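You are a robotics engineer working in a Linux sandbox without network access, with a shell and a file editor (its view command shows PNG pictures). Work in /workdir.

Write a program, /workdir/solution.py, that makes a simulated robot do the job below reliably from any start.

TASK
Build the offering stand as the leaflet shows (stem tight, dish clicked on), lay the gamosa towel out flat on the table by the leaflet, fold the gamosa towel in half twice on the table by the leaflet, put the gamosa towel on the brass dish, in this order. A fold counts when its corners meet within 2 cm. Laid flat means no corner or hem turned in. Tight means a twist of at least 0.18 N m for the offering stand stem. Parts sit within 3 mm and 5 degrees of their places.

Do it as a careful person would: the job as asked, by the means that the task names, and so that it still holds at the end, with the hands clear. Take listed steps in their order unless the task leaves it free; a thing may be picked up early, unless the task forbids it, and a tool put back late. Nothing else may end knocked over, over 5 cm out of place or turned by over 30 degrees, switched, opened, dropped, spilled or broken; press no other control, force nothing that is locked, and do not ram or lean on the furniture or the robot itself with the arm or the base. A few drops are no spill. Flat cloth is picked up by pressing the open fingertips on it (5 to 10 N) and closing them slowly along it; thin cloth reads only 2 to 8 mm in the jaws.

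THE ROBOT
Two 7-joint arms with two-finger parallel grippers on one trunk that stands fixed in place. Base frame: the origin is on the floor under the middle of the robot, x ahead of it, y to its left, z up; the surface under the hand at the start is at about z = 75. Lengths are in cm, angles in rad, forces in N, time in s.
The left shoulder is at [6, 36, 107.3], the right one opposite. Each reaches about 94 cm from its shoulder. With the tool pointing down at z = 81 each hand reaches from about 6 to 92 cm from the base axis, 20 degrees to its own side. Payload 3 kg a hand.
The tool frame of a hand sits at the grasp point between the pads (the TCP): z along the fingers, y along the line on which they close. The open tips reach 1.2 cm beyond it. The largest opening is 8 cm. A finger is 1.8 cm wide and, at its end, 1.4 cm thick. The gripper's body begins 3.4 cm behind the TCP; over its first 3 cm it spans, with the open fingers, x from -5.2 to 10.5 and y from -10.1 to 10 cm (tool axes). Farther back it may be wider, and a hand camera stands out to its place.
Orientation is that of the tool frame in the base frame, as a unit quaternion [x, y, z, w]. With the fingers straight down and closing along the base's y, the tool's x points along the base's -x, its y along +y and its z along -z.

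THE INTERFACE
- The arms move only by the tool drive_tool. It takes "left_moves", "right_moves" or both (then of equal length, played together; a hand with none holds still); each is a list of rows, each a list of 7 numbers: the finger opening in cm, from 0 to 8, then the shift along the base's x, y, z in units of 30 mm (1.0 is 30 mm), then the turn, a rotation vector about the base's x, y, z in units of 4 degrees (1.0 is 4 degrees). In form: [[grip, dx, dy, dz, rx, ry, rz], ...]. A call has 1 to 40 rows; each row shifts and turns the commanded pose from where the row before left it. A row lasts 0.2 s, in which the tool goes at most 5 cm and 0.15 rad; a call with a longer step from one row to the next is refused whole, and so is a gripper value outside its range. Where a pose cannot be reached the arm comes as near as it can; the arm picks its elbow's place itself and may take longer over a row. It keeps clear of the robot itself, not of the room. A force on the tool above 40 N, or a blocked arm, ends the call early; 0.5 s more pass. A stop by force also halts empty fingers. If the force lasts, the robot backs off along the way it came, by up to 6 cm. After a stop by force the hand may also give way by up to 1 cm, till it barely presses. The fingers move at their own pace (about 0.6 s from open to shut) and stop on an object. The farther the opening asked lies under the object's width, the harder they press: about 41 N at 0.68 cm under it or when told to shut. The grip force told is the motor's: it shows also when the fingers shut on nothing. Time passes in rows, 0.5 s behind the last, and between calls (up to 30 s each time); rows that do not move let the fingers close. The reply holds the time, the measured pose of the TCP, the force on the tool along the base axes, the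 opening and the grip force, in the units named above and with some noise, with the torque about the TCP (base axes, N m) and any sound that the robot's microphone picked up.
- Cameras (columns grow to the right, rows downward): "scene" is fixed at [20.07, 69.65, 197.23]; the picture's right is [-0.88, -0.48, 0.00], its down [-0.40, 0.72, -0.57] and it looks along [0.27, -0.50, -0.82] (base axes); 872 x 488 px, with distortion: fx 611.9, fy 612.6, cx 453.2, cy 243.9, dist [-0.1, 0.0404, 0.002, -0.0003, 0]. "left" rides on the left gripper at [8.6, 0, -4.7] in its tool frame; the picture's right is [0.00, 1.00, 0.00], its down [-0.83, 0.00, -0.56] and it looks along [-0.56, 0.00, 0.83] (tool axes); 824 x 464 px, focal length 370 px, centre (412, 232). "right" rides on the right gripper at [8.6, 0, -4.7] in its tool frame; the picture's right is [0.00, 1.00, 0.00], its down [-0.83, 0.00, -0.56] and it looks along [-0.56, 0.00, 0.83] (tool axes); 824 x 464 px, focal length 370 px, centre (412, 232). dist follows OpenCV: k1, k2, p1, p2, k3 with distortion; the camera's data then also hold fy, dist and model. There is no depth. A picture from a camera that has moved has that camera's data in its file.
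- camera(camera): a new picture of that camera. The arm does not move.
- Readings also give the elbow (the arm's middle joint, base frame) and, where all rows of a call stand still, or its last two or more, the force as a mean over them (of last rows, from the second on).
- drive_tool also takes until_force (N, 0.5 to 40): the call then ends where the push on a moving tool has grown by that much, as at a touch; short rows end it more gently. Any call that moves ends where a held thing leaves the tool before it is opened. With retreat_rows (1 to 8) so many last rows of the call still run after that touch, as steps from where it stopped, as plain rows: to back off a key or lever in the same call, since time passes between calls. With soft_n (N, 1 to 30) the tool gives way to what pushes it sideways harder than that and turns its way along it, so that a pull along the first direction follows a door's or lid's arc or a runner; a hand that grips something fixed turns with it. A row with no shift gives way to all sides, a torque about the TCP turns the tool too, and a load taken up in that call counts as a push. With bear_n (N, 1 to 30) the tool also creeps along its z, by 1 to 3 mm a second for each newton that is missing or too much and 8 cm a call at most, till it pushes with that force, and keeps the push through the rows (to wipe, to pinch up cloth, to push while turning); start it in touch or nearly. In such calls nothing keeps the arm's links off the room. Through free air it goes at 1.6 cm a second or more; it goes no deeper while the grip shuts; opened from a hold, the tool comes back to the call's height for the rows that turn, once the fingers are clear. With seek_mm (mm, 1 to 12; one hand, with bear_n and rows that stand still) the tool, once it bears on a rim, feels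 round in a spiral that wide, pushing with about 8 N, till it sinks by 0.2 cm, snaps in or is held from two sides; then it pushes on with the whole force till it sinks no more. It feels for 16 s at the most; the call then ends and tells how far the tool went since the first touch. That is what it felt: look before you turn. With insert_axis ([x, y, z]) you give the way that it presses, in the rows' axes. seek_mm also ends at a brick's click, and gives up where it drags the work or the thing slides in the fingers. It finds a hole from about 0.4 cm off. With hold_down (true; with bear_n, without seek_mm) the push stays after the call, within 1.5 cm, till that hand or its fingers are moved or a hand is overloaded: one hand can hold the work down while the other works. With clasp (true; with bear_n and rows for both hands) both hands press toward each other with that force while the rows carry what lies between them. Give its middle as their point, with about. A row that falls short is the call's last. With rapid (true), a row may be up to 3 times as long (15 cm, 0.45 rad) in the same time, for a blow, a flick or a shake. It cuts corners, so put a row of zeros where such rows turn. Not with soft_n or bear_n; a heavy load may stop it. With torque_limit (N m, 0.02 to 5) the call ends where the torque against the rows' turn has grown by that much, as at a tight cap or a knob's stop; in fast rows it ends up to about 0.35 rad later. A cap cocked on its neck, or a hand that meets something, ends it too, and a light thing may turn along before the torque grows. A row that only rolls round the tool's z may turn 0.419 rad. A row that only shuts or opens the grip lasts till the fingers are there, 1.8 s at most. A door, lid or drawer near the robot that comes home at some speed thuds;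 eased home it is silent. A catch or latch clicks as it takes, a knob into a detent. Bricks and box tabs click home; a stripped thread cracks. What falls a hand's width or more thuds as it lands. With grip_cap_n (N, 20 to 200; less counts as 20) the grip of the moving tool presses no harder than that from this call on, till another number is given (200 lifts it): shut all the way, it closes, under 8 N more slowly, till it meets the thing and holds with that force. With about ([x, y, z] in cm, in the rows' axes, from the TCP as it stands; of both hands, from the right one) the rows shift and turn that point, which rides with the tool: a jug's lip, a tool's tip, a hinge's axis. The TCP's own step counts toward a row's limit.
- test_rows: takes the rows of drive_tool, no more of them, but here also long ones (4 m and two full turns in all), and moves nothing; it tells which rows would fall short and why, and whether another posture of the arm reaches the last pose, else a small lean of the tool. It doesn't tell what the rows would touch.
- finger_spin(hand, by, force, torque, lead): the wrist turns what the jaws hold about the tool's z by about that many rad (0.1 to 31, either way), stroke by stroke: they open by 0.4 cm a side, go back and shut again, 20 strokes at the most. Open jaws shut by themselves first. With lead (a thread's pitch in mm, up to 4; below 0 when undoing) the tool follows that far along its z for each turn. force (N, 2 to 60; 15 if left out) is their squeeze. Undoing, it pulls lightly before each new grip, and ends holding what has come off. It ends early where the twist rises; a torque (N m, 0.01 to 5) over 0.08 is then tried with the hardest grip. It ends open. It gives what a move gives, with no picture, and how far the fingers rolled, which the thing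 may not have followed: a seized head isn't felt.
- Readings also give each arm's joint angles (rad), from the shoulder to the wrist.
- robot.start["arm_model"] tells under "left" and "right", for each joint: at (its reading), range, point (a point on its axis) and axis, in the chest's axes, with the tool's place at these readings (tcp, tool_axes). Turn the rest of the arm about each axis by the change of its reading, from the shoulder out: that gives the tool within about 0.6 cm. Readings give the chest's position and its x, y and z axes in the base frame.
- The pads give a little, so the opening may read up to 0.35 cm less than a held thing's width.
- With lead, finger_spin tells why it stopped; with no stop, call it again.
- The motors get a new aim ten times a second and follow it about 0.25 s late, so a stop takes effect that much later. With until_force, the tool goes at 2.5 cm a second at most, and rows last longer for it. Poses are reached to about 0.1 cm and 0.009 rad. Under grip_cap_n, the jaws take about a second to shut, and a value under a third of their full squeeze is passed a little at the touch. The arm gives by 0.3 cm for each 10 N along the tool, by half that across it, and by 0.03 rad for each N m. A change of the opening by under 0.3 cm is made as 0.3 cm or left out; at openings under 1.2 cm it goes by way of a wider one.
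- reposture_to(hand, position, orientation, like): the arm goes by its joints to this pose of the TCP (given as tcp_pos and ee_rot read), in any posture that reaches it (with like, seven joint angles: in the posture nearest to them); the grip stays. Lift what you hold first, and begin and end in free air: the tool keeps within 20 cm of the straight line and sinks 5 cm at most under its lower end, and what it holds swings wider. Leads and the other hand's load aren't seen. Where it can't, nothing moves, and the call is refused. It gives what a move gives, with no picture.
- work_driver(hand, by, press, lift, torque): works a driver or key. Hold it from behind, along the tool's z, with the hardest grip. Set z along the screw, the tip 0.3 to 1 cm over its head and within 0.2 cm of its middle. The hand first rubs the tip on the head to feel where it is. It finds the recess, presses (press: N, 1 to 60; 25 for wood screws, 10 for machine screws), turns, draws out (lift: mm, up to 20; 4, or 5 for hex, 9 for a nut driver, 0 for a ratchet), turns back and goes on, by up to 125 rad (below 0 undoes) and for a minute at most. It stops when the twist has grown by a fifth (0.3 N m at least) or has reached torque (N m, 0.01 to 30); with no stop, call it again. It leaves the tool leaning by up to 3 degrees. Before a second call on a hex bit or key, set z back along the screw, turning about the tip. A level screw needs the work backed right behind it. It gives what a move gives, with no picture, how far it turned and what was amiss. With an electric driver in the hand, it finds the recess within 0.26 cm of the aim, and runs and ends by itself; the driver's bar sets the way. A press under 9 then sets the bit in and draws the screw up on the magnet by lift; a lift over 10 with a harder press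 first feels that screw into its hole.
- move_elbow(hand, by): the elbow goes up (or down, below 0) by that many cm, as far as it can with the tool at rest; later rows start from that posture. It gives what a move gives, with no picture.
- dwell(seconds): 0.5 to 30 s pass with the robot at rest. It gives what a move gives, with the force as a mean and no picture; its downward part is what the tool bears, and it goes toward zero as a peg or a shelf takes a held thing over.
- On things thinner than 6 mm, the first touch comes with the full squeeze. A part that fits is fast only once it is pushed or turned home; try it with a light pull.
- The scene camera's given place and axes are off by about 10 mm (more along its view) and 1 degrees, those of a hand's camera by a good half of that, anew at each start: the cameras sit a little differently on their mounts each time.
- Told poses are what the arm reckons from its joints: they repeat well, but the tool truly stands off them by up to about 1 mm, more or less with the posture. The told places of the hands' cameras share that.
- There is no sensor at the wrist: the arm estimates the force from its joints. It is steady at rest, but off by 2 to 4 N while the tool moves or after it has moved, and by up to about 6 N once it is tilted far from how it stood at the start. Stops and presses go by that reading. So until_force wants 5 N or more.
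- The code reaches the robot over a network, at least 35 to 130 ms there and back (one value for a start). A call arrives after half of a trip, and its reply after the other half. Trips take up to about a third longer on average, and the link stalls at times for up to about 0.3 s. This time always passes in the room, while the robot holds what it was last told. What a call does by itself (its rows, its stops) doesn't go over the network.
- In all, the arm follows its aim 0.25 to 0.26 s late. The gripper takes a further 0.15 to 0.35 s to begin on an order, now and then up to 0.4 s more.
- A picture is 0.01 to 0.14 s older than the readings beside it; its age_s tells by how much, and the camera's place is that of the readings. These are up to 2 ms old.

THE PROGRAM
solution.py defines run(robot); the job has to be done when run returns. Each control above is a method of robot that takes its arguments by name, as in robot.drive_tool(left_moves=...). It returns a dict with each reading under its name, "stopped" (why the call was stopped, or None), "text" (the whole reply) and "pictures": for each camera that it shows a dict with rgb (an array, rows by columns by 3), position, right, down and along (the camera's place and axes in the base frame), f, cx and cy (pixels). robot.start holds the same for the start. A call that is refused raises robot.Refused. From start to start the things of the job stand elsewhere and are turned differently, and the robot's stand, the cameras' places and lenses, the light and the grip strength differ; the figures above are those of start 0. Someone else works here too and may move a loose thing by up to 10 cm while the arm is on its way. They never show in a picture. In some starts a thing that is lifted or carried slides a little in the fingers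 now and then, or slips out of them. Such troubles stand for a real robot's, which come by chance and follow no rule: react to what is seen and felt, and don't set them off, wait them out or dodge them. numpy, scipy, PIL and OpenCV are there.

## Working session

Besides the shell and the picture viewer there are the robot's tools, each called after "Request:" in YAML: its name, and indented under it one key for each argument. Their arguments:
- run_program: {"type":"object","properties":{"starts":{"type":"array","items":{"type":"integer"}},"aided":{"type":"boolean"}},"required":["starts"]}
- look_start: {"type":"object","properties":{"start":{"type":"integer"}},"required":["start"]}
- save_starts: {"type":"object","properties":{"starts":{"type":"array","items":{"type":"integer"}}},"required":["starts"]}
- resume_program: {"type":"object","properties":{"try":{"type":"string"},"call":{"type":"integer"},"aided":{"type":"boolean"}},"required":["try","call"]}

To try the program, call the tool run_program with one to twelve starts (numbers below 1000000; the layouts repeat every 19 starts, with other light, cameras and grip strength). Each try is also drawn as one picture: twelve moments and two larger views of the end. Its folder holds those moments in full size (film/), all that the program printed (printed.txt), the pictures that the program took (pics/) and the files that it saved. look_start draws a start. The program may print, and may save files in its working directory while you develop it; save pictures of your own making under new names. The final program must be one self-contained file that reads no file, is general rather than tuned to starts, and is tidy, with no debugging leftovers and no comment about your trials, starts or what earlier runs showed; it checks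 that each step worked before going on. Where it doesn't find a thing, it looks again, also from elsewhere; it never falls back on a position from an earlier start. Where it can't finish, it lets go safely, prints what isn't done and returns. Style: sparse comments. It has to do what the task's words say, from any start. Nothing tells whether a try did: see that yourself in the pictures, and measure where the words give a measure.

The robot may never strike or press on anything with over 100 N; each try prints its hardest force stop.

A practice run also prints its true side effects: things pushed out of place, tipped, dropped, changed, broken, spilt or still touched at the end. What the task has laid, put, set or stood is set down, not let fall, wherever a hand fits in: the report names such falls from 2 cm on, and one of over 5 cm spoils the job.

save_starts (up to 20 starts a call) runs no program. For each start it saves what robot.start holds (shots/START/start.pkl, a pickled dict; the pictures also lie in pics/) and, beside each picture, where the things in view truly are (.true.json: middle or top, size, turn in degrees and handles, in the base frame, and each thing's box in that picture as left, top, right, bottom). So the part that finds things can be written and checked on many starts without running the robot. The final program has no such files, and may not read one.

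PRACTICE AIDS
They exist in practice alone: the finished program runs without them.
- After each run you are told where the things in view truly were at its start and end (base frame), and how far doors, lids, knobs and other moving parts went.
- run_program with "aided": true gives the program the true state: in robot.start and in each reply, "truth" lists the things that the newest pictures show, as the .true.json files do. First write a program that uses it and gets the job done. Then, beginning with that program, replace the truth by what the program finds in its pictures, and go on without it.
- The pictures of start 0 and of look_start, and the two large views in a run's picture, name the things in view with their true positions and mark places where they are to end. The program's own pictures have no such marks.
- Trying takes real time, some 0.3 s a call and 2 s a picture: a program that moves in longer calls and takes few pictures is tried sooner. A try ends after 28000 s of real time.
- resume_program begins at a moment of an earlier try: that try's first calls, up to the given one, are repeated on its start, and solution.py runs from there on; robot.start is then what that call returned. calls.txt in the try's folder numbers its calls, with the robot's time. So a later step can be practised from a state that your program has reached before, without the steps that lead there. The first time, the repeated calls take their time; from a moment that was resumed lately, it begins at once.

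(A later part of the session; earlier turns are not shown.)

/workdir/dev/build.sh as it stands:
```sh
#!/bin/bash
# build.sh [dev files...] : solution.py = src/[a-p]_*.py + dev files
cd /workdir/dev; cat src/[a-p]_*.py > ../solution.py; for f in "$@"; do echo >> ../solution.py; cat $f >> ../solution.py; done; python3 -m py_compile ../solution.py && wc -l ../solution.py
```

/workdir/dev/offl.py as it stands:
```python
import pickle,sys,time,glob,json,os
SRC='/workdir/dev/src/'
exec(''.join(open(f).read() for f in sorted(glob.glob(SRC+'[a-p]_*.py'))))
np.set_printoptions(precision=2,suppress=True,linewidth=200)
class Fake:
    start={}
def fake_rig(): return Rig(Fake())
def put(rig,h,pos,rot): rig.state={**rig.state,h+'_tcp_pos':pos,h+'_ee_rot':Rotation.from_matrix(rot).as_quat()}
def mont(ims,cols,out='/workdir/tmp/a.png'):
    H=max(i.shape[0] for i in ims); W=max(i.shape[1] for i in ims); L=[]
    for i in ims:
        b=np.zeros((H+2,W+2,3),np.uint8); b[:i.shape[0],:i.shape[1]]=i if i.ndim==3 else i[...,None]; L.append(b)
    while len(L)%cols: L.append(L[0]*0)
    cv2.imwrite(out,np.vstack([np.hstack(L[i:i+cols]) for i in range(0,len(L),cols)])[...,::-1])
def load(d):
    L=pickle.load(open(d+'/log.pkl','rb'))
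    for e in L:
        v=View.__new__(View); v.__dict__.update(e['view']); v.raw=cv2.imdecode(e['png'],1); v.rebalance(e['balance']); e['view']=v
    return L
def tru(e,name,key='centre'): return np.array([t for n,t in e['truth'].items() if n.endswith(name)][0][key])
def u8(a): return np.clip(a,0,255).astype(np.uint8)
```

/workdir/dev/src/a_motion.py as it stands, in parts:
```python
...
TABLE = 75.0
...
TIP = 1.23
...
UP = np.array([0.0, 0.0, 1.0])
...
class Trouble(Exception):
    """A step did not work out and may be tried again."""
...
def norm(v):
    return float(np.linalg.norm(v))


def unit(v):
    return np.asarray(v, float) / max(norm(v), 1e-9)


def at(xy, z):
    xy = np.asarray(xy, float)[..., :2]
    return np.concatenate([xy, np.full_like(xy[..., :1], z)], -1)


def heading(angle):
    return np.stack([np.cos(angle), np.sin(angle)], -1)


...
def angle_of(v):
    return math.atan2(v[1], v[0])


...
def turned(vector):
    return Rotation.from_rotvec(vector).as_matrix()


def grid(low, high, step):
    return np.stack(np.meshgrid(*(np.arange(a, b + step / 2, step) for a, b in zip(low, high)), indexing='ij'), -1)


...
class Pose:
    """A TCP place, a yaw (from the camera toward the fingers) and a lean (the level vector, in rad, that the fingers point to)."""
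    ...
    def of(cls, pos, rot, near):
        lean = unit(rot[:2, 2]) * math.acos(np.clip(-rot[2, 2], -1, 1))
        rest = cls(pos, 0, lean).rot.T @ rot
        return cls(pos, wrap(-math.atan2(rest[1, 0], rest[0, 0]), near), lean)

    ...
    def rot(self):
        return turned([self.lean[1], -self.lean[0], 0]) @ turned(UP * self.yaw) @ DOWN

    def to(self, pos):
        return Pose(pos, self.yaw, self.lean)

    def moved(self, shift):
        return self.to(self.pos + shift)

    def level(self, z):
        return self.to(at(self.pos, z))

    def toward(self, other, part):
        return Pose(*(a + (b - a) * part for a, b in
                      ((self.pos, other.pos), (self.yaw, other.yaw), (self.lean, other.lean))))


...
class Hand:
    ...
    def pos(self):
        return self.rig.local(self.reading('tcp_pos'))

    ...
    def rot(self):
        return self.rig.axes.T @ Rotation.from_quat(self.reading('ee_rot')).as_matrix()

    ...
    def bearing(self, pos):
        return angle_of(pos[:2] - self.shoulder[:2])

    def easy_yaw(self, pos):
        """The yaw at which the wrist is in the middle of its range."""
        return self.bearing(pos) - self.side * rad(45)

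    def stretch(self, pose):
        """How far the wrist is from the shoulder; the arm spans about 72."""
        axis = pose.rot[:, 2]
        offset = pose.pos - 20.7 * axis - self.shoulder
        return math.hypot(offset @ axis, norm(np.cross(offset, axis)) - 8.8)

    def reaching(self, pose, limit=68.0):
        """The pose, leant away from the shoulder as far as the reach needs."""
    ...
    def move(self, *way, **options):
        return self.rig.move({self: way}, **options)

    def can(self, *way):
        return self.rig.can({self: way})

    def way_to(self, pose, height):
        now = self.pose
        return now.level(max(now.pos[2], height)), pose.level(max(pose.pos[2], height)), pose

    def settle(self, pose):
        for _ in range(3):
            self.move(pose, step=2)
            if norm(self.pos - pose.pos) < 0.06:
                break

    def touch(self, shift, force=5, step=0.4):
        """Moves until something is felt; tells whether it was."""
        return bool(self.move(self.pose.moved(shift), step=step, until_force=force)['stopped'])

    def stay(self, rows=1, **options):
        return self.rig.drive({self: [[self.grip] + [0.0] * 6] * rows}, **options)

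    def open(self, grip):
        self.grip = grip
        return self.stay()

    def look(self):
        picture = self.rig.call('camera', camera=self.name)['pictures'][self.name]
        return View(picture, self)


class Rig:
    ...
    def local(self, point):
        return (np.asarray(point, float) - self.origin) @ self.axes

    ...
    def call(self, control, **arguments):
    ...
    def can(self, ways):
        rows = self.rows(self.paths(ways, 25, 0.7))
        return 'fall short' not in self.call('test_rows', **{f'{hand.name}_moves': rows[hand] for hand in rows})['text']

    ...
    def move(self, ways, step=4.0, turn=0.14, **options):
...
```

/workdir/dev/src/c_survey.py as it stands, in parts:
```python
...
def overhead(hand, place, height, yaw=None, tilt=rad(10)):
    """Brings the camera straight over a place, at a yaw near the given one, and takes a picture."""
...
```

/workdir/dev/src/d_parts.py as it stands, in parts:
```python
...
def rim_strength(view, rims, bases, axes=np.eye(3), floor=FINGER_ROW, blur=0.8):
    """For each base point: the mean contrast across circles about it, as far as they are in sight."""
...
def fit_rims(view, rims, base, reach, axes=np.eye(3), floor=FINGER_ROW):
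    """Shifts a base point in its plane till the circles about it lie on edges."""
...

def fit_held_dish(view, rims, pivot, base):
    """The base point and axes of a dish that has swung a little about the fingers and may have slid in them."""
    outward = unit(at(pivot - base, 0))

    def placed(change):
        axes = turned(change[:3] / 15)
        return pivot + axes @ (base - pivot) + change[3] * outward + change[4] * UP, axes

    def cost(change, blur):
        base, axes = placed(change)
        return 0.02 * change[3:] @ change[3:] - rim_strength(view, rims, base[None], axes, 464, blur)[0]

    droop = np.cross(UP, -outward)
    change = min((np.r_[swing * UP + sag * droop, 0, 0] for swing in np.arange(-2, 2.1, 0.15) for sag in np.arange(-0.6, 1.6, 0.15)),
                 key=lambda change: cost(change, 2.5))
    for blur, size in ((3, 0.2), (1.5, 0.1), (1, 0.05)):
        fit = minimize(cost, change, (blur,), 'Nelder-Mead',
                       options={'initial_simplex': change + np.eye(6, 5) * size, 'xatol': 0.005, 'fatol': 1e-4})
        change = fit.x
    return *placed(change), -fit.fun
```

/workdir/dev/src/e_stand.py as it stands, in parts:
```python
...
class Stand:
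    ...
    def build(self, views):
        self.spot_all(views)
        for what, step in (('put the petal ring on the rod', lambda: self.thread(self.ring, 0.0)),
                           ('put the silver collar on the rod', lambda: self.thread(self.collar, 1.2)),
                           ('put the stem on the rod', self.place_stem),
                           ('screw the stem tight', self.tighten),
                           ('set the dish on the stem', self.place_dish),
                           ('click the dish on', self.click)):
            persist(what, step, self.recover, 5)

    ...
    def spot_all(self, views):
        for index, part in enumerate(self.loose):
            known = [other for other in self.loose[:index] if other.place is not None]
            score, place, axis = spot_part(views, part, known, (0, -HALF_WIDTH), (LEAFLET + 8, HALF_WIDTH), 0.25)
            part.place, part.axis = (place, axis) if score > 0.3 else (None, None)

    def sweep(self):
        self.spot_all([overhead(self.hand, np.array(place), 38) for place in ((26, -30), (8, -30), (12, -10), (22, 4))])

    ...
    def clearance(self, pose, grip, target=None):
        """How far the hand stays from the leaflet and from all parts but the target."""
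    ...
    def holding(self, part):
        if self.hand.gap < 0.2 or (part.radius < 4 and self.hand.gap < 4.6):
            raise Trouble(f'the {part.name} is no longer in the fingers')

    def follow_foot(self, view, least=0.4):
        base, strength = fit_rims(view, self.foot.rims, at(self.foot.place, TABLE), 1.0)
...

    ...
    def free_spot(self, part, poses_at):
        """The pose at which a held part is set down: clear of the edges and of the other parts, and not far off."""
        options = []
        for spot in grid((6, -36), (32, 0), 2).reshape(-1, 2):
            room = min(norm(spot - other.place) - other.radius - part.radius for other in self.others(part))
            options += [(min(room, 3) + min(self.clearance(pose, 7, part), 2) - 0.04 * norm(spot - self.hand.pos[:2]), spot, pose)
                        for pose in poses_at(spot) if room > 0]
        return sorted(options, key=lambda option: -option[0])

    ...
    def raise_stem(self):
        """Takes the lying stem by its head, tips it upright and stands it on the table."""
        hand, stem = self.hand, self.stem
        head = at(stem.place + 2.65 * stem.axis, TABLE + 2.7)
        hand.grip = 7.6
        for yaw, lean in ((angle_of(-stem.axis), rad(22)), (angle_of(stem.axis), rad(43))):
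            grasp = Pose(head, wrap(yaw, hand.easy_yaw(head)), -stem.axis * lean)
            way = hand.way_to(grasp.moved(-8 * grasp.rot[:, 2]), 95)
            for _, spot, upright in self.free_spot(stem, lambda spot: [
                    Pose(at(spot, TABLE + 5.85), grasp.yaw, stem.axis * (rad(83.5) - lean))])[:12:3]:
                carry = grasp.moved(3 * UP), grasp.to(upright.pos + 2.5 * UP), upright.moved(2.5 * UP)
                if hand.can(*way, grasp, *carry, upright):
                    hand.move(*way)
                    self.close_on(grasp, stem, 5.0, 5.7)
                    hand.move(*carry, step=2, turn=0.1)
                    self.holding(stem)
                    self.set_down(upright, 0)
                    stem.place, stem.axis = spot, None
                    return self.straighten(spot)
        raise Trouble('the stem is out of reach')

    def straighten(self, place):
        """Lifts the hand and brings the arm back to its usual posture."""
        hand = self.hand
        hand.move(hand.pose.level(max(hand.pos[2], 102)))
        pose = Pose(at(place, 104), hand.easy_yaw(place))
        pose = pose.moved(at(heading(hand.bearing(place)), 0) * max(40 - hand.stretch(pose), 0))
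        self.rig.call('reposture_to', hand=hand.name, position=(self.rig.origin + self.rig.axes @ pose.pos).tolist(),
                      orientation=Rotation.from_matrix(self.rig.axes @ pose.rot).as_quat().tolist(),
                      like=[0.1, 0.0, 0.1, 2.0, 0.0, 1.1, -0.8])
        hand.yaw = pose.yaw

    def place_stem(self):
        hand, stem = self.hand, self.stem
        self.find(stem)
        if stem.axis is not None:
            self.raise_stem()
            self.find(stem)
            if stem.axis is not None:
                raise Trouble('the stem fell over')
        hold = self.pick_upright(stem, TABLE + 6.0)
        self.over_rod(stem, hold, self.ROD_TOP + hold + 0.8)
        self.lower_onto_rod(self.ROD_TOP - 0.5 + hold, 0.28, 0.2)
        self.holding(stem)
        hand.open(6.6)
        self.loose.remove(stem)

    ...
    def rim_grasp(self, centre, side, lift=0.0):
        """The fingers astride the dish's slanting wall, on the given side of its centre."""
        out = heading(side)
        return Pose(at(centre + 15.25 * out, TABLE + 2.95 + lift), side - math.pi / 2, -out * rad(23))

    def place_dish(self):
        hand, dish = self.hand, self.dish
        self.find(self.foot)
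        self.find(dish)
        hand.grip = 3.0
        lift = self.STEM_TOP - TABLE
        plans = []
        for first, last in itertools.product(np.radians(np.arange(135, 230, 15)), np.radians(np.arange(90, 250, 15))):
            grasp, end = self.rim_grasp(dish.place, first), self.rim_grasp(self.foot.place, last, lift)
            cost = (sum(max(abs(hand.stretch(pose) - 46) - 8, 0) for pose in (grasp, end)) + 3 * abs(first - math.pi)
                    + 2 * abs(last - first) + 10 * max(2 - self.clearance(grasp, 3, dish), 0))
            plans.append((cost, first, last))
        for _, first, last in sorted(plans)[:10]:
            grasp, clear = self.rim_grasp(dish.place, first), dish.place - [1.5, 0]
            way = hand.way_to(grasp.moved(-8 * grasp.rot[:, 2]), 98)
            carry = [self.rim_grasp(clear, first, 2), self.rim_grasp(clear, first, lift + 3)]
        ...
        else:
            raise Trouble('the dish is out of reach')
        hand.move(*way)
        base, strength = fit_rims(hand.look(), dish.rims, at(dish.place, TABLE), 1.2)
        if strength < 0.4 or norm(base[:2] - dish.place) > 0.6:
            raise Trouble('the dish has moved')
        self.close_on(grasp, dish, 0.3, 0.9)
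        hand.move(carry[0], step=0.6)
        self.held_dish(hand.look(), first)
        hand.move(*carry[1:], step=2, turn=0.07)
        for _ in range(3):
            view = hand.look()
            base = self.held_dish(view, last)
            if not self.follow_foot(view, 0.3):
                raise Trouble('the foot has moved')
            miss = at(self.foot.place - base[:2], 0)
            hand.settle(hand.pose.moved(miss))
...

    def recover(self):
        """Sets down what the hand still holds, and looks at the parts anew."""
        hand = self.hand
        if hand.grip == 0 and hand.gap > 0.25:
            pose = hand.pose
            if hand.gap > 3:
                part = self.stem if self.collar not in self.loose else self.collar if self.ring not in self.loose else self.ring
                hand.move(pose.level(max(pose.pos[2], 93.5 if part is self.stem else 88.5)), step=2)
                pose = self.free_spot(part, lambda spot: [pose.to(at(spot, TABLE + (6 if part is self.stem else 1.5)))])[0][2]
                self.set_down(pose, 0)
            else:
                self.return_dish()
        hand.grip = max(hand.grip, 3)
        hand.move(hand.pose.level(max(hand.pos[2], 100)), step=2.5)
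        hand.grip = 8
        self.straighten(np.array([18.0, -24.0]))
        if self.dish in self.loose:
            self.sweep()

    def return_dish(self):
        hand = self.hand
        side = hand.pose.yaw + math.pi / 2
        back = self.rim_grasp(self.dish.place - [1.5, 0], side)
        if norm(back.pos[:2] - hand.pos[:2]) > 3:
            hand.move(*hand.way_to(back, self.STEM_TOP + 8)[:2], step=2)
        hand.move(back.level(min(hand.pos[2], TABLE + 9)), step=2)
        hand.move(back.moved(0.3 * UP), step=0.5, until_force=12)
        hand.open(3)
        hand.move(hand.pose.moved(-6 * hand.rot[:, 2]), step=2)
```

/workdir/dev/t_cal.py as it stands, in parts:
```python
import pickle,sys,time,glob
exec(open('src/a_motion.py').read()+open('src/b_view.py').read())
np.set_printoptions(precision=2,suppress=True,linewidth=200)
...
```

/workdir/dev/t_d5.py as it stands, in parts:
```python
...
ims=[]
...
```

View /workdir/runs/050_start108/film.png

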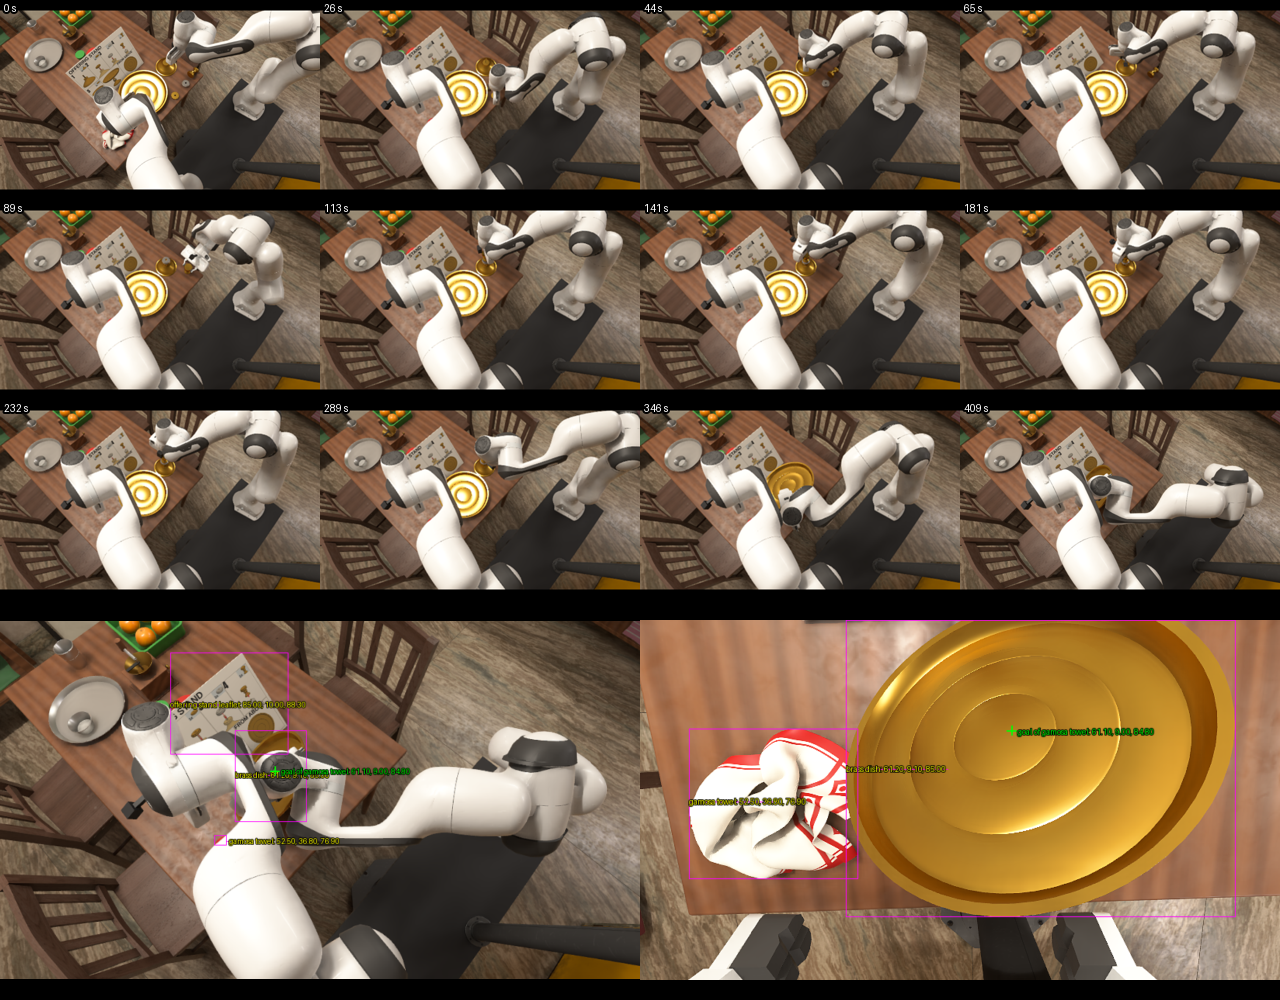

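```bash
cd /workdir/dev; python3 - <<'E'
s=open('src/d_parts.py').read()
i=s.index('def fit_held_dish')
s=s[:i]+'''def fit_held_dish(view, rims, pivot, base):
    """The base point and axes of a dish that has swung a little about the fingers and may have slid in them."""
    outward = unit(at(pivot - base, 0))
    spins = np.array([UP, np.cross(outward, UP), outward]) / 15

    def placed(change):
        axes = turned(change[:3] @ spins)
        return pivot + axes @ (base - pivot) + change[3] * outward + change[4] * UP, axes

    def cost(change, blur, rims):
        base, axes = placed(change)
        return 0.02 * change[3:] @ change[3:] - rim_strength(view, rims, base[None], axes, 464, blur)[0]

    def refined(change):
        for blur, size, circles in ((3, 0.2, rims[-2:]), (3, 0.15, rims), (1.5, 0.1, rims), (1, 0.05, rims)):
            fit = minimize(cost, change, (blur, circles), 'Nelder-Mead',
                           options={'initial_simplex': change + np.eye(6, 5) * size, 'xatol': 0.01, 'fatol': 3e-4})
            change = fit.x
        return fit

    guesses = sorted(grid((-2, -0.6, 0, -0.2, 0), (2, 2.2, 0, 0.2, 0), 0.2).reshape(-1, 5), key=lambda change: cost(change, 3, rims[-2:]))
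    fit = min(map(refined, guesses[:4]), key=lambda fit: fit.fun)
    return *placed(fit.x), -fit.fun
'''
open('src/d_parts.py','w').write(s)
E
cat > t_d4.py <<'E'
exec(open('offl.py').read())
R=[(16.26, 3.5), (15.41, 3.32), (14.53, 1.5), (9.9, 1.38), (4.92, 1.41)]
for d in sys.argv[1:]:
  L=load('../runs/'+d)
  off=None
  for a,e in zip(L,L[1:]):
    if e['by'][0]=='overhead' and e['by'][2]=='place_dish' and np.linalg.norm(e['view'].eye[:2]-tru(e,'dish')[:2])<3:
        b,s=fit_rims(e['view'],R,at(tru(e,'dish'),75),.7); off=b[:2]-tru(e,'dish')[:2]
    if e['by'][0]=='place_dish' and e['grip']==0:
        t=[x for n,x in e['truth'].items() if n.endswith('dish')][0]
        P=Pose.of(e['pos'],e['rot'],0); side=P.yaw+math.pi/2; t0=time.time()
        b,ax,s=fit_held_dish(e['view'],R,e['pos'],e['pos']-at(15.42*heading(side),2.95))
        print(d[-3:],e['call'],t['tilt'],'%.2f t%.1f %s %.1fs'%(s,math.degrees(math.acos(ax[2,2])),(b+1.72*ax[:,2]-t['centre']-at(off,0)).round(2),time.time()-t0))
E
python3 t_d4.py 050_start114 050_start104 050_start108 050_start100; python3 - <<'E'
exec(open('/workdir/dev/offl.py').read())
for e in load('/workdir/runs/050_start114'):
    if 36<e['call']<80: print(e['call'],e['by'],e['pos'],tru(e,'collar'))
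E
```

```text
114 194 2 0.69 t2.0 [ 0.   -0.04 -0.01] 0.7s
114 196 5 0.64 t4.6 [ 0.03 -0.06  0.03] 0.7s
114 198 5 0.63 t4.6 [-0.02 -0.14  0.  ] 0.6s
114 201 6 0.64 t6.2 [-0.01 -0.16  0.06] 0.8s
114 204 4 0.68 t3.7 [ 0.04 -0.12 -0.04] 0.6s
104 181 1 0.75 t1.3 [ 0.21 -0.01  0.02] 0.6s
104 183 2 0.72 t2.5 [ 0.11 -0.01  0.03] 0.6s
104 185 2 0.71 t2.5 [ 0.14 -0.01  0.03] 0.6s
104 187 2 0.71 t2.5 [ 0.12 -0.08  0.02] 0.6s
108 167 1 0.67 t0.8 [ 0.21 -0.09 -0.02] 0.8s
108 169 1 0.62 t0.8 [ 0.14 -0.15  0.04] 0.7s
108 211 0 0.68 t0.3 [ 0.04 -0.05 -0.  ] 0.7s
108 213 1 0.63 t1.0 [ 0.03 -0.11  0.02] 0.6s
108 215 1 0.63 t1.0 [ 0.08 -0.12  0.  ] 0.7s
108 218 1 0.63 t1.1 [ 0.08 -0.17  0.04] 0.6s
108 221 3 0.63 t3.1 [ 0.08 -0.13 -0.03] 0.8s
108 224 1 0.60 t1.8 [-0.3 -0.2  0.2] 0.7s
108 228 8 0.30 t20.0 [-0.18  1.05 -4.41] 0.7s
100 165 2 0.75 t2.1 [ 0.12 -0.07  0.14] 0.7s
100 167 4 0.72 t4.1 [ 0.2  -0.2   0.04] 0.7s
100 170 4 0.72 t4.2 [ 0.07 -0.09  0.09] 0.7s
100 174 4 0.72 t4.1 [ 0.24 -0.2   0.03] 0.7s
100 179 0 0.72 t0.1 [ 0.17 -0.1   0.08] 0.7s
39 ['overhead', 'find', 'thread'] [ 24.47 -23.39  98.23] [  9.4 -27.8  76. ]
42 ['overhead', 'find', 'thread'] [  8.42 -21.87  93.1 ] [  9.4 -27.8  76. ]
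44 ['pick_upright', 'thread', '<lambda>'] [  9.42 -27.65  83.19] [  9.4 -27.8  76. ]
57 ['overhead', 'sweep', 'recover'] [ 24.04 -24.54 105.25] [  5.7 -21.7  76. ]
60 ['overhead', 'sweep', 'recover'] [  5.79 -24.43 105.22] [  5.7 -21.7  76. ]
63 ['overhead', 'sweep', 'recover'] [  9.57  -4.6  105.13] [  5.7 -21.7  76. ]
66 ['overhead', 'sweep', 'recover'] [ 16.88   6.9  105.15] [  5.7 -21.7  76. ]
69 ['overhead', 'find', 'thread'] [ 19.67 -26.8   98.16] [  5.7 -21.7  76. ]
72 ['overhead', 'find', 'thread'] [  0.6  -18.7   93.21] [  5.7 -21.7  76. ]
74 ['pick_upright', 'thread', '<lambda>'] [  5.79 -21.68  83.09] [  5.7 -21.7  76. ]
```

```bash
cd /workdir/dev; python3 - <<'E'
s=open('src/a_motion.py').read()
s=s.replace('''    def settle(self, pose):''','''    def rise(self, z):
        """Goes up to z, giving up some of its lean and yaw where the arm needs that."""
        now = self.pose
        if now.pos[2] > z - 0.5:
            return
        for ease, shift in itertools.product((0, 0.25, 0.6, 1), (0, 6, -6)):
            goal = now.toward(Pose(now.pos, self.easy_yaw(now.pos)), ease).to(at(now.pos[:2] + shift * heading(self.bearing(now.pos)), z))
            if self.can(goal):
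                return self.move(goal, step=3)
        self.rig.call('move_elbow', hand=self.name, by=10)
        self.move(now.level(z))

    def straighten(self, place, z=104):
        """Lifts the hand and brings the arm to its usual posture over a place."""
        self.rise(z - 2)
        pose = Pose(at(place, z), self.easy_yaw(place))
        pose = self.reaching(pose.moved(at(heading(self.bearing(place)), 0) * max(40 - self.stretch(pose), 0)))
        self.rig.call('reposture_to', hand=self.name, position=(self.rig.origin + self.rig.axes @ pose.pos).tolist(),
                      orientation=Rotation.from_matrix(self.rig.axes @ pose.rot).as_quat().tolist(),
                      like=[0.1, 0.0, 0.1, 2.0, 0.0, 1.1, -0.8])
        self.yaw = pose.yaw

    def park(self):
        self.straighten(self.rig.local([42, 42 * self.side, 0]), 114)

    def settle(self, pose):''')
open('src/a_motion.py','w').write(s)

s=open('src/e_stand.py').read()
a=s.index('    def straighten(self, place):'); b=s.index('    def place_stem(self):')
s=s[:a]+s[b:]
s=s.replace('''        self.spot_all(views)
        for what''','''        self.rig.left.park()
        self.spot_all(views)
        for what''')
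s=s.replace('''                           ('set the dish on the stem', self.place_dish),
                           ('click the dish on', self.click)):''','''                           ('click the dish on', self.mount_dish)):''')
s=s.replace('''            options += [(min(room, 3) + min(self.clearance(pose, 7, part), 2) - 0.04 * norm(spot - self.hand.pos[:2]), spot, pose)
                        for pose in poses_at(spot) if room > 0]''','''            options += [(min(room, 3) + min(self.clearance(pose, 7, part), 2) - 0.04 * norm(spot - part.place)
                         - 0.15 * max(abs(self.hand.stretch(pose) - 51) - 12, 0), spot, pose)
                        for pose in poses_at(spot) if room > 0]''')
s=s.replace('''                    Pose(at(spot, TABLE + 5.85), grasp.yaw, stem.axis * (rad(83.5) - lean))])[:12:3]:
                carry = grasp.moved(3 * UP), grasp.to(upright.pos + 2.5 * UP), upright.moved(2.5 * UP)
                if hand.can(*way, grasp, *carry, upright):''','''                    Pose(at(spot, TABLE + 5.85), grasp.yaw + turn, heading(angle_of(stem.axis) + turn) * (rad(83.5) - lean))
                    for turn in (0, -0.4, 0.4)])[:40:4]:
                carry = grasp.moved(3 * UP), grasp.to(upright.pos + 2.5 * UP), upright.moved(2.5 * UP)
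                if hand.can(*way, grasp, *carry, upright, upright.moved(-6 * upright.rot[:, 2])):''')
s=s.replace("return self.straighten(spot)","return hand.straighten(spot)")
s=s.replace("return Pose(at(centre + 15.25 * out, TABLE + 2.95 + lift), side - math.pi / 2, -out * rad(23))","return Pose(at(centre + 15.15 * out, TABLE + 2.65 + lift), side - math.pi / 2, -out * rad(23))")
a=s.index("        self.held_dish(hand.look(), first)"); b=s.index("    def recover(self):")
s=s[:a]+'''        self.held_dish(hand.look())
        hand.move(*carry[1:], step=2, turn=0.07)
        for height in (4, 4, 0.7, 0.5):
            view = hand.look()
            base, axes = self.held_dish(view)
            if height > 1 and not self.follow_foot(view, 0.3):
                raise Trouble('the foot has moved')
            righting = turned(np.cross(axes[:, 2], UP))
            goal = at(self.foot.place, self.STEM_TOP + height) + righting @ (hand.pos - base)
            hand.settle(Pose.of(goal, righting @ hand.rot, hand.yaw))
        hand.touch(UP * (self.DISH_BASE - self.STEM_TOP - 1.2), force=14, step=0.2)
        self.loose.remove(dish)
        hand.open(3)
        hand.move(hand.pose.moved(-8 * hand.rot[:, 2]), step=2)

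    def held_dish(self, view):
        self.holding(self.dish)
        pose = self.hand.pose
        base, axes, strength = fit_held_dish(view, self.dish.rims, pose.pos, pose.pos - at(15.3 * heading(pose.yaw + math.pi / 2), 2.65))
        if strength < 0.45 or axes[2, 2] < math.cos(rad(9)):
            raise Trouble('the dish hangs askew in the fingers')
        return base, axes

    def see_dish(self):
        """Whether the dish is seen level on its stem."""
        view = overhead(self.hand, self.foot.place, 46)
        base, strength = fit_rims(view, self.dish.rims, at(self.foot.place, self.DISH_BASE), 1.5)
        if strength > 0.6:
            self.dish.place = self.foot.place = base[:2]
        return strength > 0.6

    def mount_dish(self):
        """Sets the dish on the stem and presses its middle till it clicks."""
        hand, seated = self.hand, self.DISH_BASE + 1.5 + TIP + 0.2
        if self.dish in self.loose:
            self.place_dish()
        self.see_dish()
        hand.grip = 0
        hand.move(*hand.way_to(Pose(at(self.foot.place, seated + 2.5), hand.easy_yaw(self.foot.place)), 102))
        if not hand.touch(-3.3 * UP, force=6, step=0.2) or hand.pos[2] < seated - 0.4:
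            self.loose.append(self.dish)
            raise Trouble('the dish is not on the stem')
        clicked = hand.pos[2] > seated + 0.3 and 'heard' in hand.stay(5, bear_n=12, seek_mm=8)
        clicked = 'heard' in hand.stay(10, bear_n=29) or clicked
        if not clicked:
            hand.move(hand.pose.moved(0.5 * UP))
            clicked = 'heard' in hand.move(hand.pose.moved(-2.5 * UP), step=0.1, until_force=34)
        hand.move(hand.pose.level(102), step=2)
        hand.open(8)
        if not self.see_dish():
            raise Trouble('the dish does not sit level on the stem')
        if not clicked:
            raise Trouble('no click was heard')

'''+s[b:]
a=s.index("        hand.grip = max(hand.grip, 3)\n")
s=s[:a]+'''        hand.grip = max(hand.grip, 3)
        hand.rise(102)
        hand.grip = 8
        hand.straighten(np.array([18.0, -24.0]))
        if self.dish in self.loose:
            self.sweep()

    def return_dish(self):
        hand = self.hand
        side = hand.pose.yaw + math.pi / 2
        if hand.pos[2] > TABLE + 9:
            side = np.clip(side, rad(150), rad(200))
            hand.move(*hand.way_to(self.rim_grasp(self.dish.place - [1.5, 0], side), self.STEM_TOP + 8)[:2], step=1.5, turn=0.07)
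        back = self.rim_grasp(self.dish.place - [1.5, 0], side)
        hand.move(back.level(min(hand.pos[2], TABLE + 9)), step=1.5)
        hand.move(back.moved(0.3 * UP), step=0.5, until_force=12)
        hand.open(3)
        hand.move(hand.pose.moved(-6 * hand.rot[:, 2]), step=2)
'''
s=s.replace("np.radians(np.arange(135, 230, 15)), np.radians(np.arange(90, 250, 15))","np.radians(np.arange(135, 230, 15)), np.radians(np.arange(105, 250, 15))")
open('src/e_stand.py','w').write(s)
E
./build.sh x_hook.py x_stand.py
```

```text
1037 ../solution.py
```

Request:
run_program:
  starts: [114,106,104,108]
  aided: true

```text
start 114: the program ran to its end; ended at 601 s after 484 calls; force stops 0; side effects: none; picture: runs/051_start114/film.png
truly, at the start (base frame, cm): offering stand foot middle [77.1, -29.2, 80.3], turned -91.0 degrees; petal ring middle [59.9, -17.0, 75.6], turned -21.0 degrees; silver collar middle [61.4, -27.8, 76.0], turned -9.0 degrees; offering stand stem middle [60.2, -37.5, 77.4], turned -160.0 degrees; brass dish middle [74.0, -4.0, 76.7], turned -90.0 degrees; gamosa towel middle [67.5, 26.8, 76.9], its own corners [[61.2, 30.7, 76.1], [61.1, 17.8, 78.3], [70.0, 12.1, 76.1], [73.4, 31.9, 75.1]], 28% lying open; table by the leaflet top [74.5, 0.0, 75.0], turned -90.0 degrees; brass dish top [74.0, -4.0, 76.5], turned -90.0 degrees
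truly, at the end (base frame, cm): offering stand foot middle [80.2, -54.4, 51.2], turned 154.0 degrees; petal ring middle [80.3, -56.0, 50.7], turned 21.0 degrees; silver collar middle [80.5, -57.5, 50.3], turned 16.0 degrees; offering stand stem middle [80.8, -61.6, 49.0], turned 178.0 degrees; brass dish middle [71.3, -1.7, 76.7], turned -82.0 degrees; gamosa towel middle [67.5, 26.8, 76.9], its own corners [[61.2, 30.7, 76.1], [61.1, 17.8, 78.3], [69.8, 12.1, 75.7], [73.4, 31.9, 75.1]], 28% lying open; table by the leaflet top [74.5, 0.0, 75.0], turned -90.0 degrees; brass dish top [71.3, -1.7, 76.5], turned -82.0 degrees

[16 put the petal ] z82.92 
[36 put the silver] z87.22 SEEK  z84.14 
[62 put the stem o] z80.93 z91.17 
[97 screw the stem] r7:0.78[0.3] tq0.44  tq0.01  z92.46 
[153 click the dish] D0.62 z75.55 t5.3 D0.29 z94.84 t8.4 Could not click the dish on: the dish hangs askew in the fingers.
D0.63 z75.61 t5.7 D0.31 z96.98 t1.5 Could not click the dish on: the dish hangs askew in the fingers.
r7:0.37[0.9] r7:0.38[0.9] r7:0.38[0.7] r7:0.37[0.9] r7:0.39[0.8] Could not click the dish on: the foot was not found.
r7:0.37[0.9] r7:0.39[0.9] r7:0.39[0.8] r7:0.39[0.8] r7:0.38[0.7] Could not click the dish on: the foot was not found.
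r7:0.39[0.9] r7:0.38[0.9] r7:0.37[0.6] r7:0.38[0.8] r7:0.38[0.8] Could not click the dish on: the foot was not found.
STUCK click the dish on

start 106: the program ran to its end; ended at 314 s after 200 calls; force stops 0; side effects: none; picture: runs/051_start106/film.png
truly, at the start (base frame, cm): offering stand foot middle [48.1, -34.0, 80.3], turned -132.0 degrees; petal ring middle [44.9, -13.0, 75.6], turned -67.0 degrees; silver collar middle [35.5, -19.0, 76.0], turned -58.0 degrees; offering stand stem middle [29.0, -25.5, 77.4], turned 154.0 degrees; brass dish middle [63.6, -12.7, 76.7], turned -135.0 degrees; gamosa towel middle [80.8, 13.6, 76.9], its own corners [[79.2, 20.8, 76.1], [70.0, 11.8, 78.3], [72.1, 1.5, 76.1], [88.5, 13.0, 75.1]], 28% lying open; table by the leaflet top [66.8, -10.3, 75.0], turned -135.0 degrees; brass dish top [63.6, -12.7, 76.5], turned -135.0 degrees; offering stand leaflet middle [84.8, -28.3, 88.3], turned -135.0 degrees
truly, at the end (base frame, cm): offering stand foot middle [48.5, -33.3, 80.3], turned -140.0 degrees; petal ring middle [48.5, -33.3, 82.0], turned -76.0 degrees; silver collar middle [48.5, -33.3, 83.6], turned -66.0 degrees; brass dish middle [48.5, -33.3, 91.7], turned -179.0 degrees; gamosa towel middle [80.8, 13.6, 76.9], its own corners [[79.2, 20.8, 76.1], [70.0, 11.8, 78.3], [72.1, 1.5, 76.1], [88.5, 13.0, 75.1]], 28% lying open; table by the leaflet top [66.8, -10.3, 75.0], turned -135.0 degrees; brass dish top [48.5, -33.3, 91.5], turned -179.0 degrees; offering stand leaflet middle [84.8, -28.3, 88.3], turned -135.0 degrees

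[16 put the petal ] z82.90 
[39 put the silver] r3:0.85[0.5] z84.05 
[62 put the stem o] z80.82 z91.19 
[97 screw the stem] tq0.22  tq-0.18  z92.42 
[156 click the dish] D0.67 z76.40 t2.5 D0.71 z96.16 t2.3 D0.69 z95.13 t0.2 D0.70 z95.23 t0.1 D0.70 z91.83 t0.0 z92.95 snap 
STATE 200 {'origin': [50.89, 5.88, 0.0], 'yaw': -0.781, 'dish': [25.9, -29.49]}

start 104: the program ran to its end; ended at 321 s after 236 calls; force stops 0; side effects: none; picture: runs/051_start104/film.png
truly, at the start (base frame, cm): offering stand foot middle [50.0, -35.5, 80.3], turned -90.0 degrees; petal ring middle [35.0, -22.3, 75.6], turned 8.0 degrees; silver collar middle [35.6, -31.8, 76.0], turned -3.0 degrees; offering stand stem middle [31.3, -43.0, 77.4], turned -171.0 degrees; brass dish middle [49.0, -9.0, 76.7], turned -90.0 degrees; gamosa towel middle [42.5, 21.8, 76.9], its own corners [[36.3, 25.7, 76.1], [36.1, 12.8, 78.3], [45.0, 7.0, 76.1], [48.4, 26.8, 75.1]], 28% lying open; table by the leaflet top [49.5, -5.0, 75.0], turned -90.0 degrees; brass dish top [49.0, -9.0, 76.5], turned -90.0 degrees; offering stand leaflet middle [75.0, -5.0, 88.3], turned -90.0 degrees
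truly, at the end (base frame, cm): offering stand foot middle [50.0, -35.7, 80.3], turned -85.0 degrees; petal ring middle [50.0, -35.7, 82.0], turned 13.0 degrees; silver collar middle [50.0, -35.7, 83.6], turned 1.0 degrees; brass dish middle [50.0, -35.7, 91.7], turned -119.0 degrees; gamosa towel middle [42.5, 21.8, 76.9], its own corners [[36.3, 25.7, 76.1], [36.1, 12.8, 78.3], [45.0, 7.0, 76.1], [48.4, 26.8, 75.1]], 28% lying open; table by the leaflet top [49.5, -5.0, 75.0], turned -90.0 degrees; brass dish top [50.0, -35.7, 91.5], turned -119.0 degrees; offering stand leaflet middle [75.0, -5.0, 88.3], turned -90.0 degrees

[16 put the petal ] z82.91 
[37 put the silver] z84.13 
[60 put the stem o] z80.78 Could not put the stem on the rod: the stem was not between the fingers.
z91.18 
[129 screw the stem] tq0.11  tq0.15  tq0.28  z92.40 
[192 click the dish] D0.75 z76.81 t1.0 D0.73 z95.41 t5.0 D0.74 z94.81 t1.5 D0.74 z95.13 t0.6 D0.70 z91.33 t1.7 r16:0.89[0.3] z92.92 snap 
STATE 236 {'origin': [27.5, -5.0, 0.0], 'yaw': 0.0, 'dish': [22.46, -30.82]}

start 108: the program ran to its end; ended at 365 s after 239 calls; force stops 0; side effects: none; picture: runs/051_start108/film.png
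truly, at the start (base frame, cm): offering stand foot middle [61.3, -19.3, 80.3], turned -89.0 degrees; petal ring middle [42.3, -7.1, 75.6], turned 2.0 degrees; silver collar middle [42.7, -18.5, 76.0], turned -10.0 degrees; offering stand stem middle [43.9, -27.8, 77.4], turned -175.0 degrees; brass dish middle [59.0, 6.0, 76.7], turned -90.0 degrees; gamosa towel middle [52.5, 36.8, 76.9], its own corners [[46.3, 40.7, 76.1], [46.1, 27.8, 78.3], [55.0, 22.0, 76.1], [58.4, 41.8, 75.1]], 28% lying open; table by the leaflet top [59.5, 10.0, 75.0], turned -90.0 degrees; brass dish top [59.0, 6.0, 76.5], turned -90.0 degrees; offering stand leaflet middle [85.0, 10.0, 88.3], turned -90.0 degrees
truly, at the end (base frame, cm): offering stand foot middle [62.1, -18.3, 80.3], turned -95.0 degrees; petal ring middle [62.0, -18.3, 82.0], turned -1.0 degrees; silver collar middle [62.1, -18.3, 83.6], turned -20.0 degrees; brass dish middle [62.1, -18.3, 91.8], turned -147.0 degrees; gamosa towel middle [52.5, 36.8, 76.9], its own corners [[46.3, 40.7, 76.1], [46.1, 27.8, 78.3], [55.0, 22.0, 76.2], [58.4, 41.8, 75.1]], 28% lying open; table by the leaflet top [59.5, 10.0, 75.0], turned -90.0 degrees; brass dish top [62.1, -18.3, 91.5], turned -147.0 degrees; offering stand leaflet middle [85.0, 10.0, 88.3], turned -90.0 degrees

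[16 put the petal ] z82.99 
[37 put the silver] z84.09 
[56 put the stem o] z80.84 z91.21 
[91 screw the stem] tq-0.02  r7:0.74[0.3] tq0.06  tq-0.11  z92.43 
[158 click the dish] r16:0.78[0.4] D0.63 z76.50 t2.0 D0.37 z95.79 t3.3 Could not click the dish on: the dish hangs askew in the fingers.
r16:0.78[0.3] D0.70 z77.12 t1.2 D0.61 z96.63 t0.8 D0.62 z95.17 t0.1 D0.62 z95.21 t0.1 D0.63 z91.90 t0.4 z92.94 snap 
STATE 239 {'origin': [37.5, 9.5, 0.0], 'yaw': 0.0, 'dish': [24.58, -27.77]}
```

```bash
cd /workdir/dev; python3 t_d5.py 051_start114 051_start106 051_start104 051_start108 | cut -c1-110; python3 - <<'E'
exec(open('/workdir/dev/offl.py').read())
ims=[]
for d in ('114','108'):
  for e in load('/workdir/runs/051_start'+d):
    if e['by'][0]=='place_dish' and e['grip']==0: ims.append(u8(e['view'].rgb))
mont(ims[:6],2)
E
```

```text
114 162 3.0 tilt 0 tcp [ 3.71 -3.69 85.02] side 180 rel out/tan/up -18.29 0.31 -8.32 foot [ 26.1 -28.8] dish [
114 170 0 tilt 5 tcp [ 5.33 -3.76 79.58] side 180 rel out/tan/up -15.27 -0.42 -2.38 foot [ 26.1 -28.8] dish [2
114 172 0 tilt 19 tcp [ 11.05 -28.62  99.53] side 180 rel out/tan/up -14.35 -1.28 -5.23 foot [ 26.2 -28.9] dis
114 201 3.0 tilt 0 tcp [ 2.42 -2.85 85.04] side 180 rel out/tan/up -18.28 0.28 -8.34 foot [ 26.2 -28.9] dish [
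114 207 0 tilt 6 tcp [ 4.03 -2.84 79.62] side 180 rel out/tan/up -15.18 -1.01 -2.32 foot [ 26.2 -28.9] dish [1
114 209 0 tilt 32 tcp [ 11.1  -28.72  99.41] side 180 rel out/tan/up -12.49 -0.91 -8.71 foot [ 29.6 -53.7] dis
106 165 3.0 tilt 0 tcp [ 3.75 -4.28 85.  ] side 180 rel out/tan/up -18.36 -0.07 -8.30 foot [ 25.96 -29.58] dis
106 173 0 tilt 2 tcp [ 5.46 -4.21 79.62] side 180 rel out/tan/up -15.44 -0.02 -1.52 foot [ 25.96 -29.58] dish 
106 175 0 tilt 2 tcp [ 15.11 -18.77  99.4 ] side 135 rel out/tan/up -15.41 -0.07 -1.50 foot [ 25.96 -29.58] di
106 179 0 tilt 1 tcp [ 14.76 -18.64  97.83] side 136 rel out/tan/up -15.45 0.00 -0.93 foot [ 25.96 -29.58] dis
106 181 0 tilt 0 tcp [ 14.61 -18.75  97.82] side 136 rel out/tan/up -15.48 -0.02 -0.82 foot [ 25.96 -29.58] di
106 185 0 tilt 0 tcp [ 14.58 -18.79  94.51] side 136 rel out/tan/up -15.37 -0.07 -0.91 foot [ 25.96 -29.58] di
104 201 3.0 tilt 0 tcp [ 8.48  8.81 84.94] side 135 rel out/tan/up -18.26 -0.18 -8.24 foot [ 22.5 -30.7] dish 
104 209 0 tilt 1 tcp [ 9.26  6.57 79.72] side 135 rel out/tan/up -15.14 -0.11 -1.22 foot [ 22.5 -30.7] dish [2
104 211 0 tilt 5 tcp [ 18.47 -16.12  99.31] side 105 rel out/tan/up -15.13 -0.11 -2.11 foot [ 22.5 -30.7] dish
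104 214 0 tilt 1 tcp [ 18.18 -15.94  97.77] side 106 rel out/tan/up -15.23 -0.05 -1.17 foot [ 22.5 -30.7] dish
104 216 0 tilt 0 tcp [ 18.   -15.87  97.77] side 105 rel out/tan/up -15.32 -0.15 -0.97 foot [ 22.5 -30.7] dish
104 220 0 tilt 2 tcp [ 18.11 -15.82  94.28] side 105 rel out/tan/up -15.24 -0.09 -1.28 foot [ 22.5 -30.7] dish
108 167 3.0 tilt 0 tcp [ 3.02 -3.28 84.96] side 180 rel out/tan/up -18.48 0.27 -8.26 foot [ 24.6 -27.8] dish [
108 173 0 tilt 2 tcp [ 4.55 -3.17 79.62] side 180 rel out/tan/up -15.35 -0.36 -1.42 foot [ 24.6 -27.8] dish [1
108 175 0 tilt 5 tcp [ 11.44 -20.07  99.34] side 150 rel out/tan/up -15.39 -0.73 -1.94 foot [ 24.6 -27.8] dish
108 204 3.0 tilt 0 tcp [ 2.29 -2.64 85.02] side 180 rel out/tan/up -18.31 0.26 -8.32 foot [ 24.6 -27.8] dish [
108 210 0 tilt 1 tcp [ 3.93 -2.74 79.64] side 180 rel out/tan/up -15.37 0.72 -0.84 foot [ 24.6 -27.8] dish [19
108 212 0 tilt 1 tcp [ 11.46 -20.15  99.32] side 150 rel out/tan/up -15.28 0.67 -1.02 foot [ 24.6 -27.8] dish 
108 216 0 tilt 0 tcp [ 11.6  -19.64  97.79] side 151 rel out/tan/up -15.33 0.73 -0.99 foot [ 24.6 -27.8] dish 
108 220 0 tilt 0 tcp [ 11.42 -19.64  97.79] side 150 rel out/tan/up -15.29 0.67 -0.89 foot [ 24.6 -27.8] dish 
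108 224 0 tilt 0 tcp [ 11.57 -19.49  94.57] side 150 rel out/tan/up -15.35 0.76 -0.97 foot [ 24.6 -27.8] dish 
```

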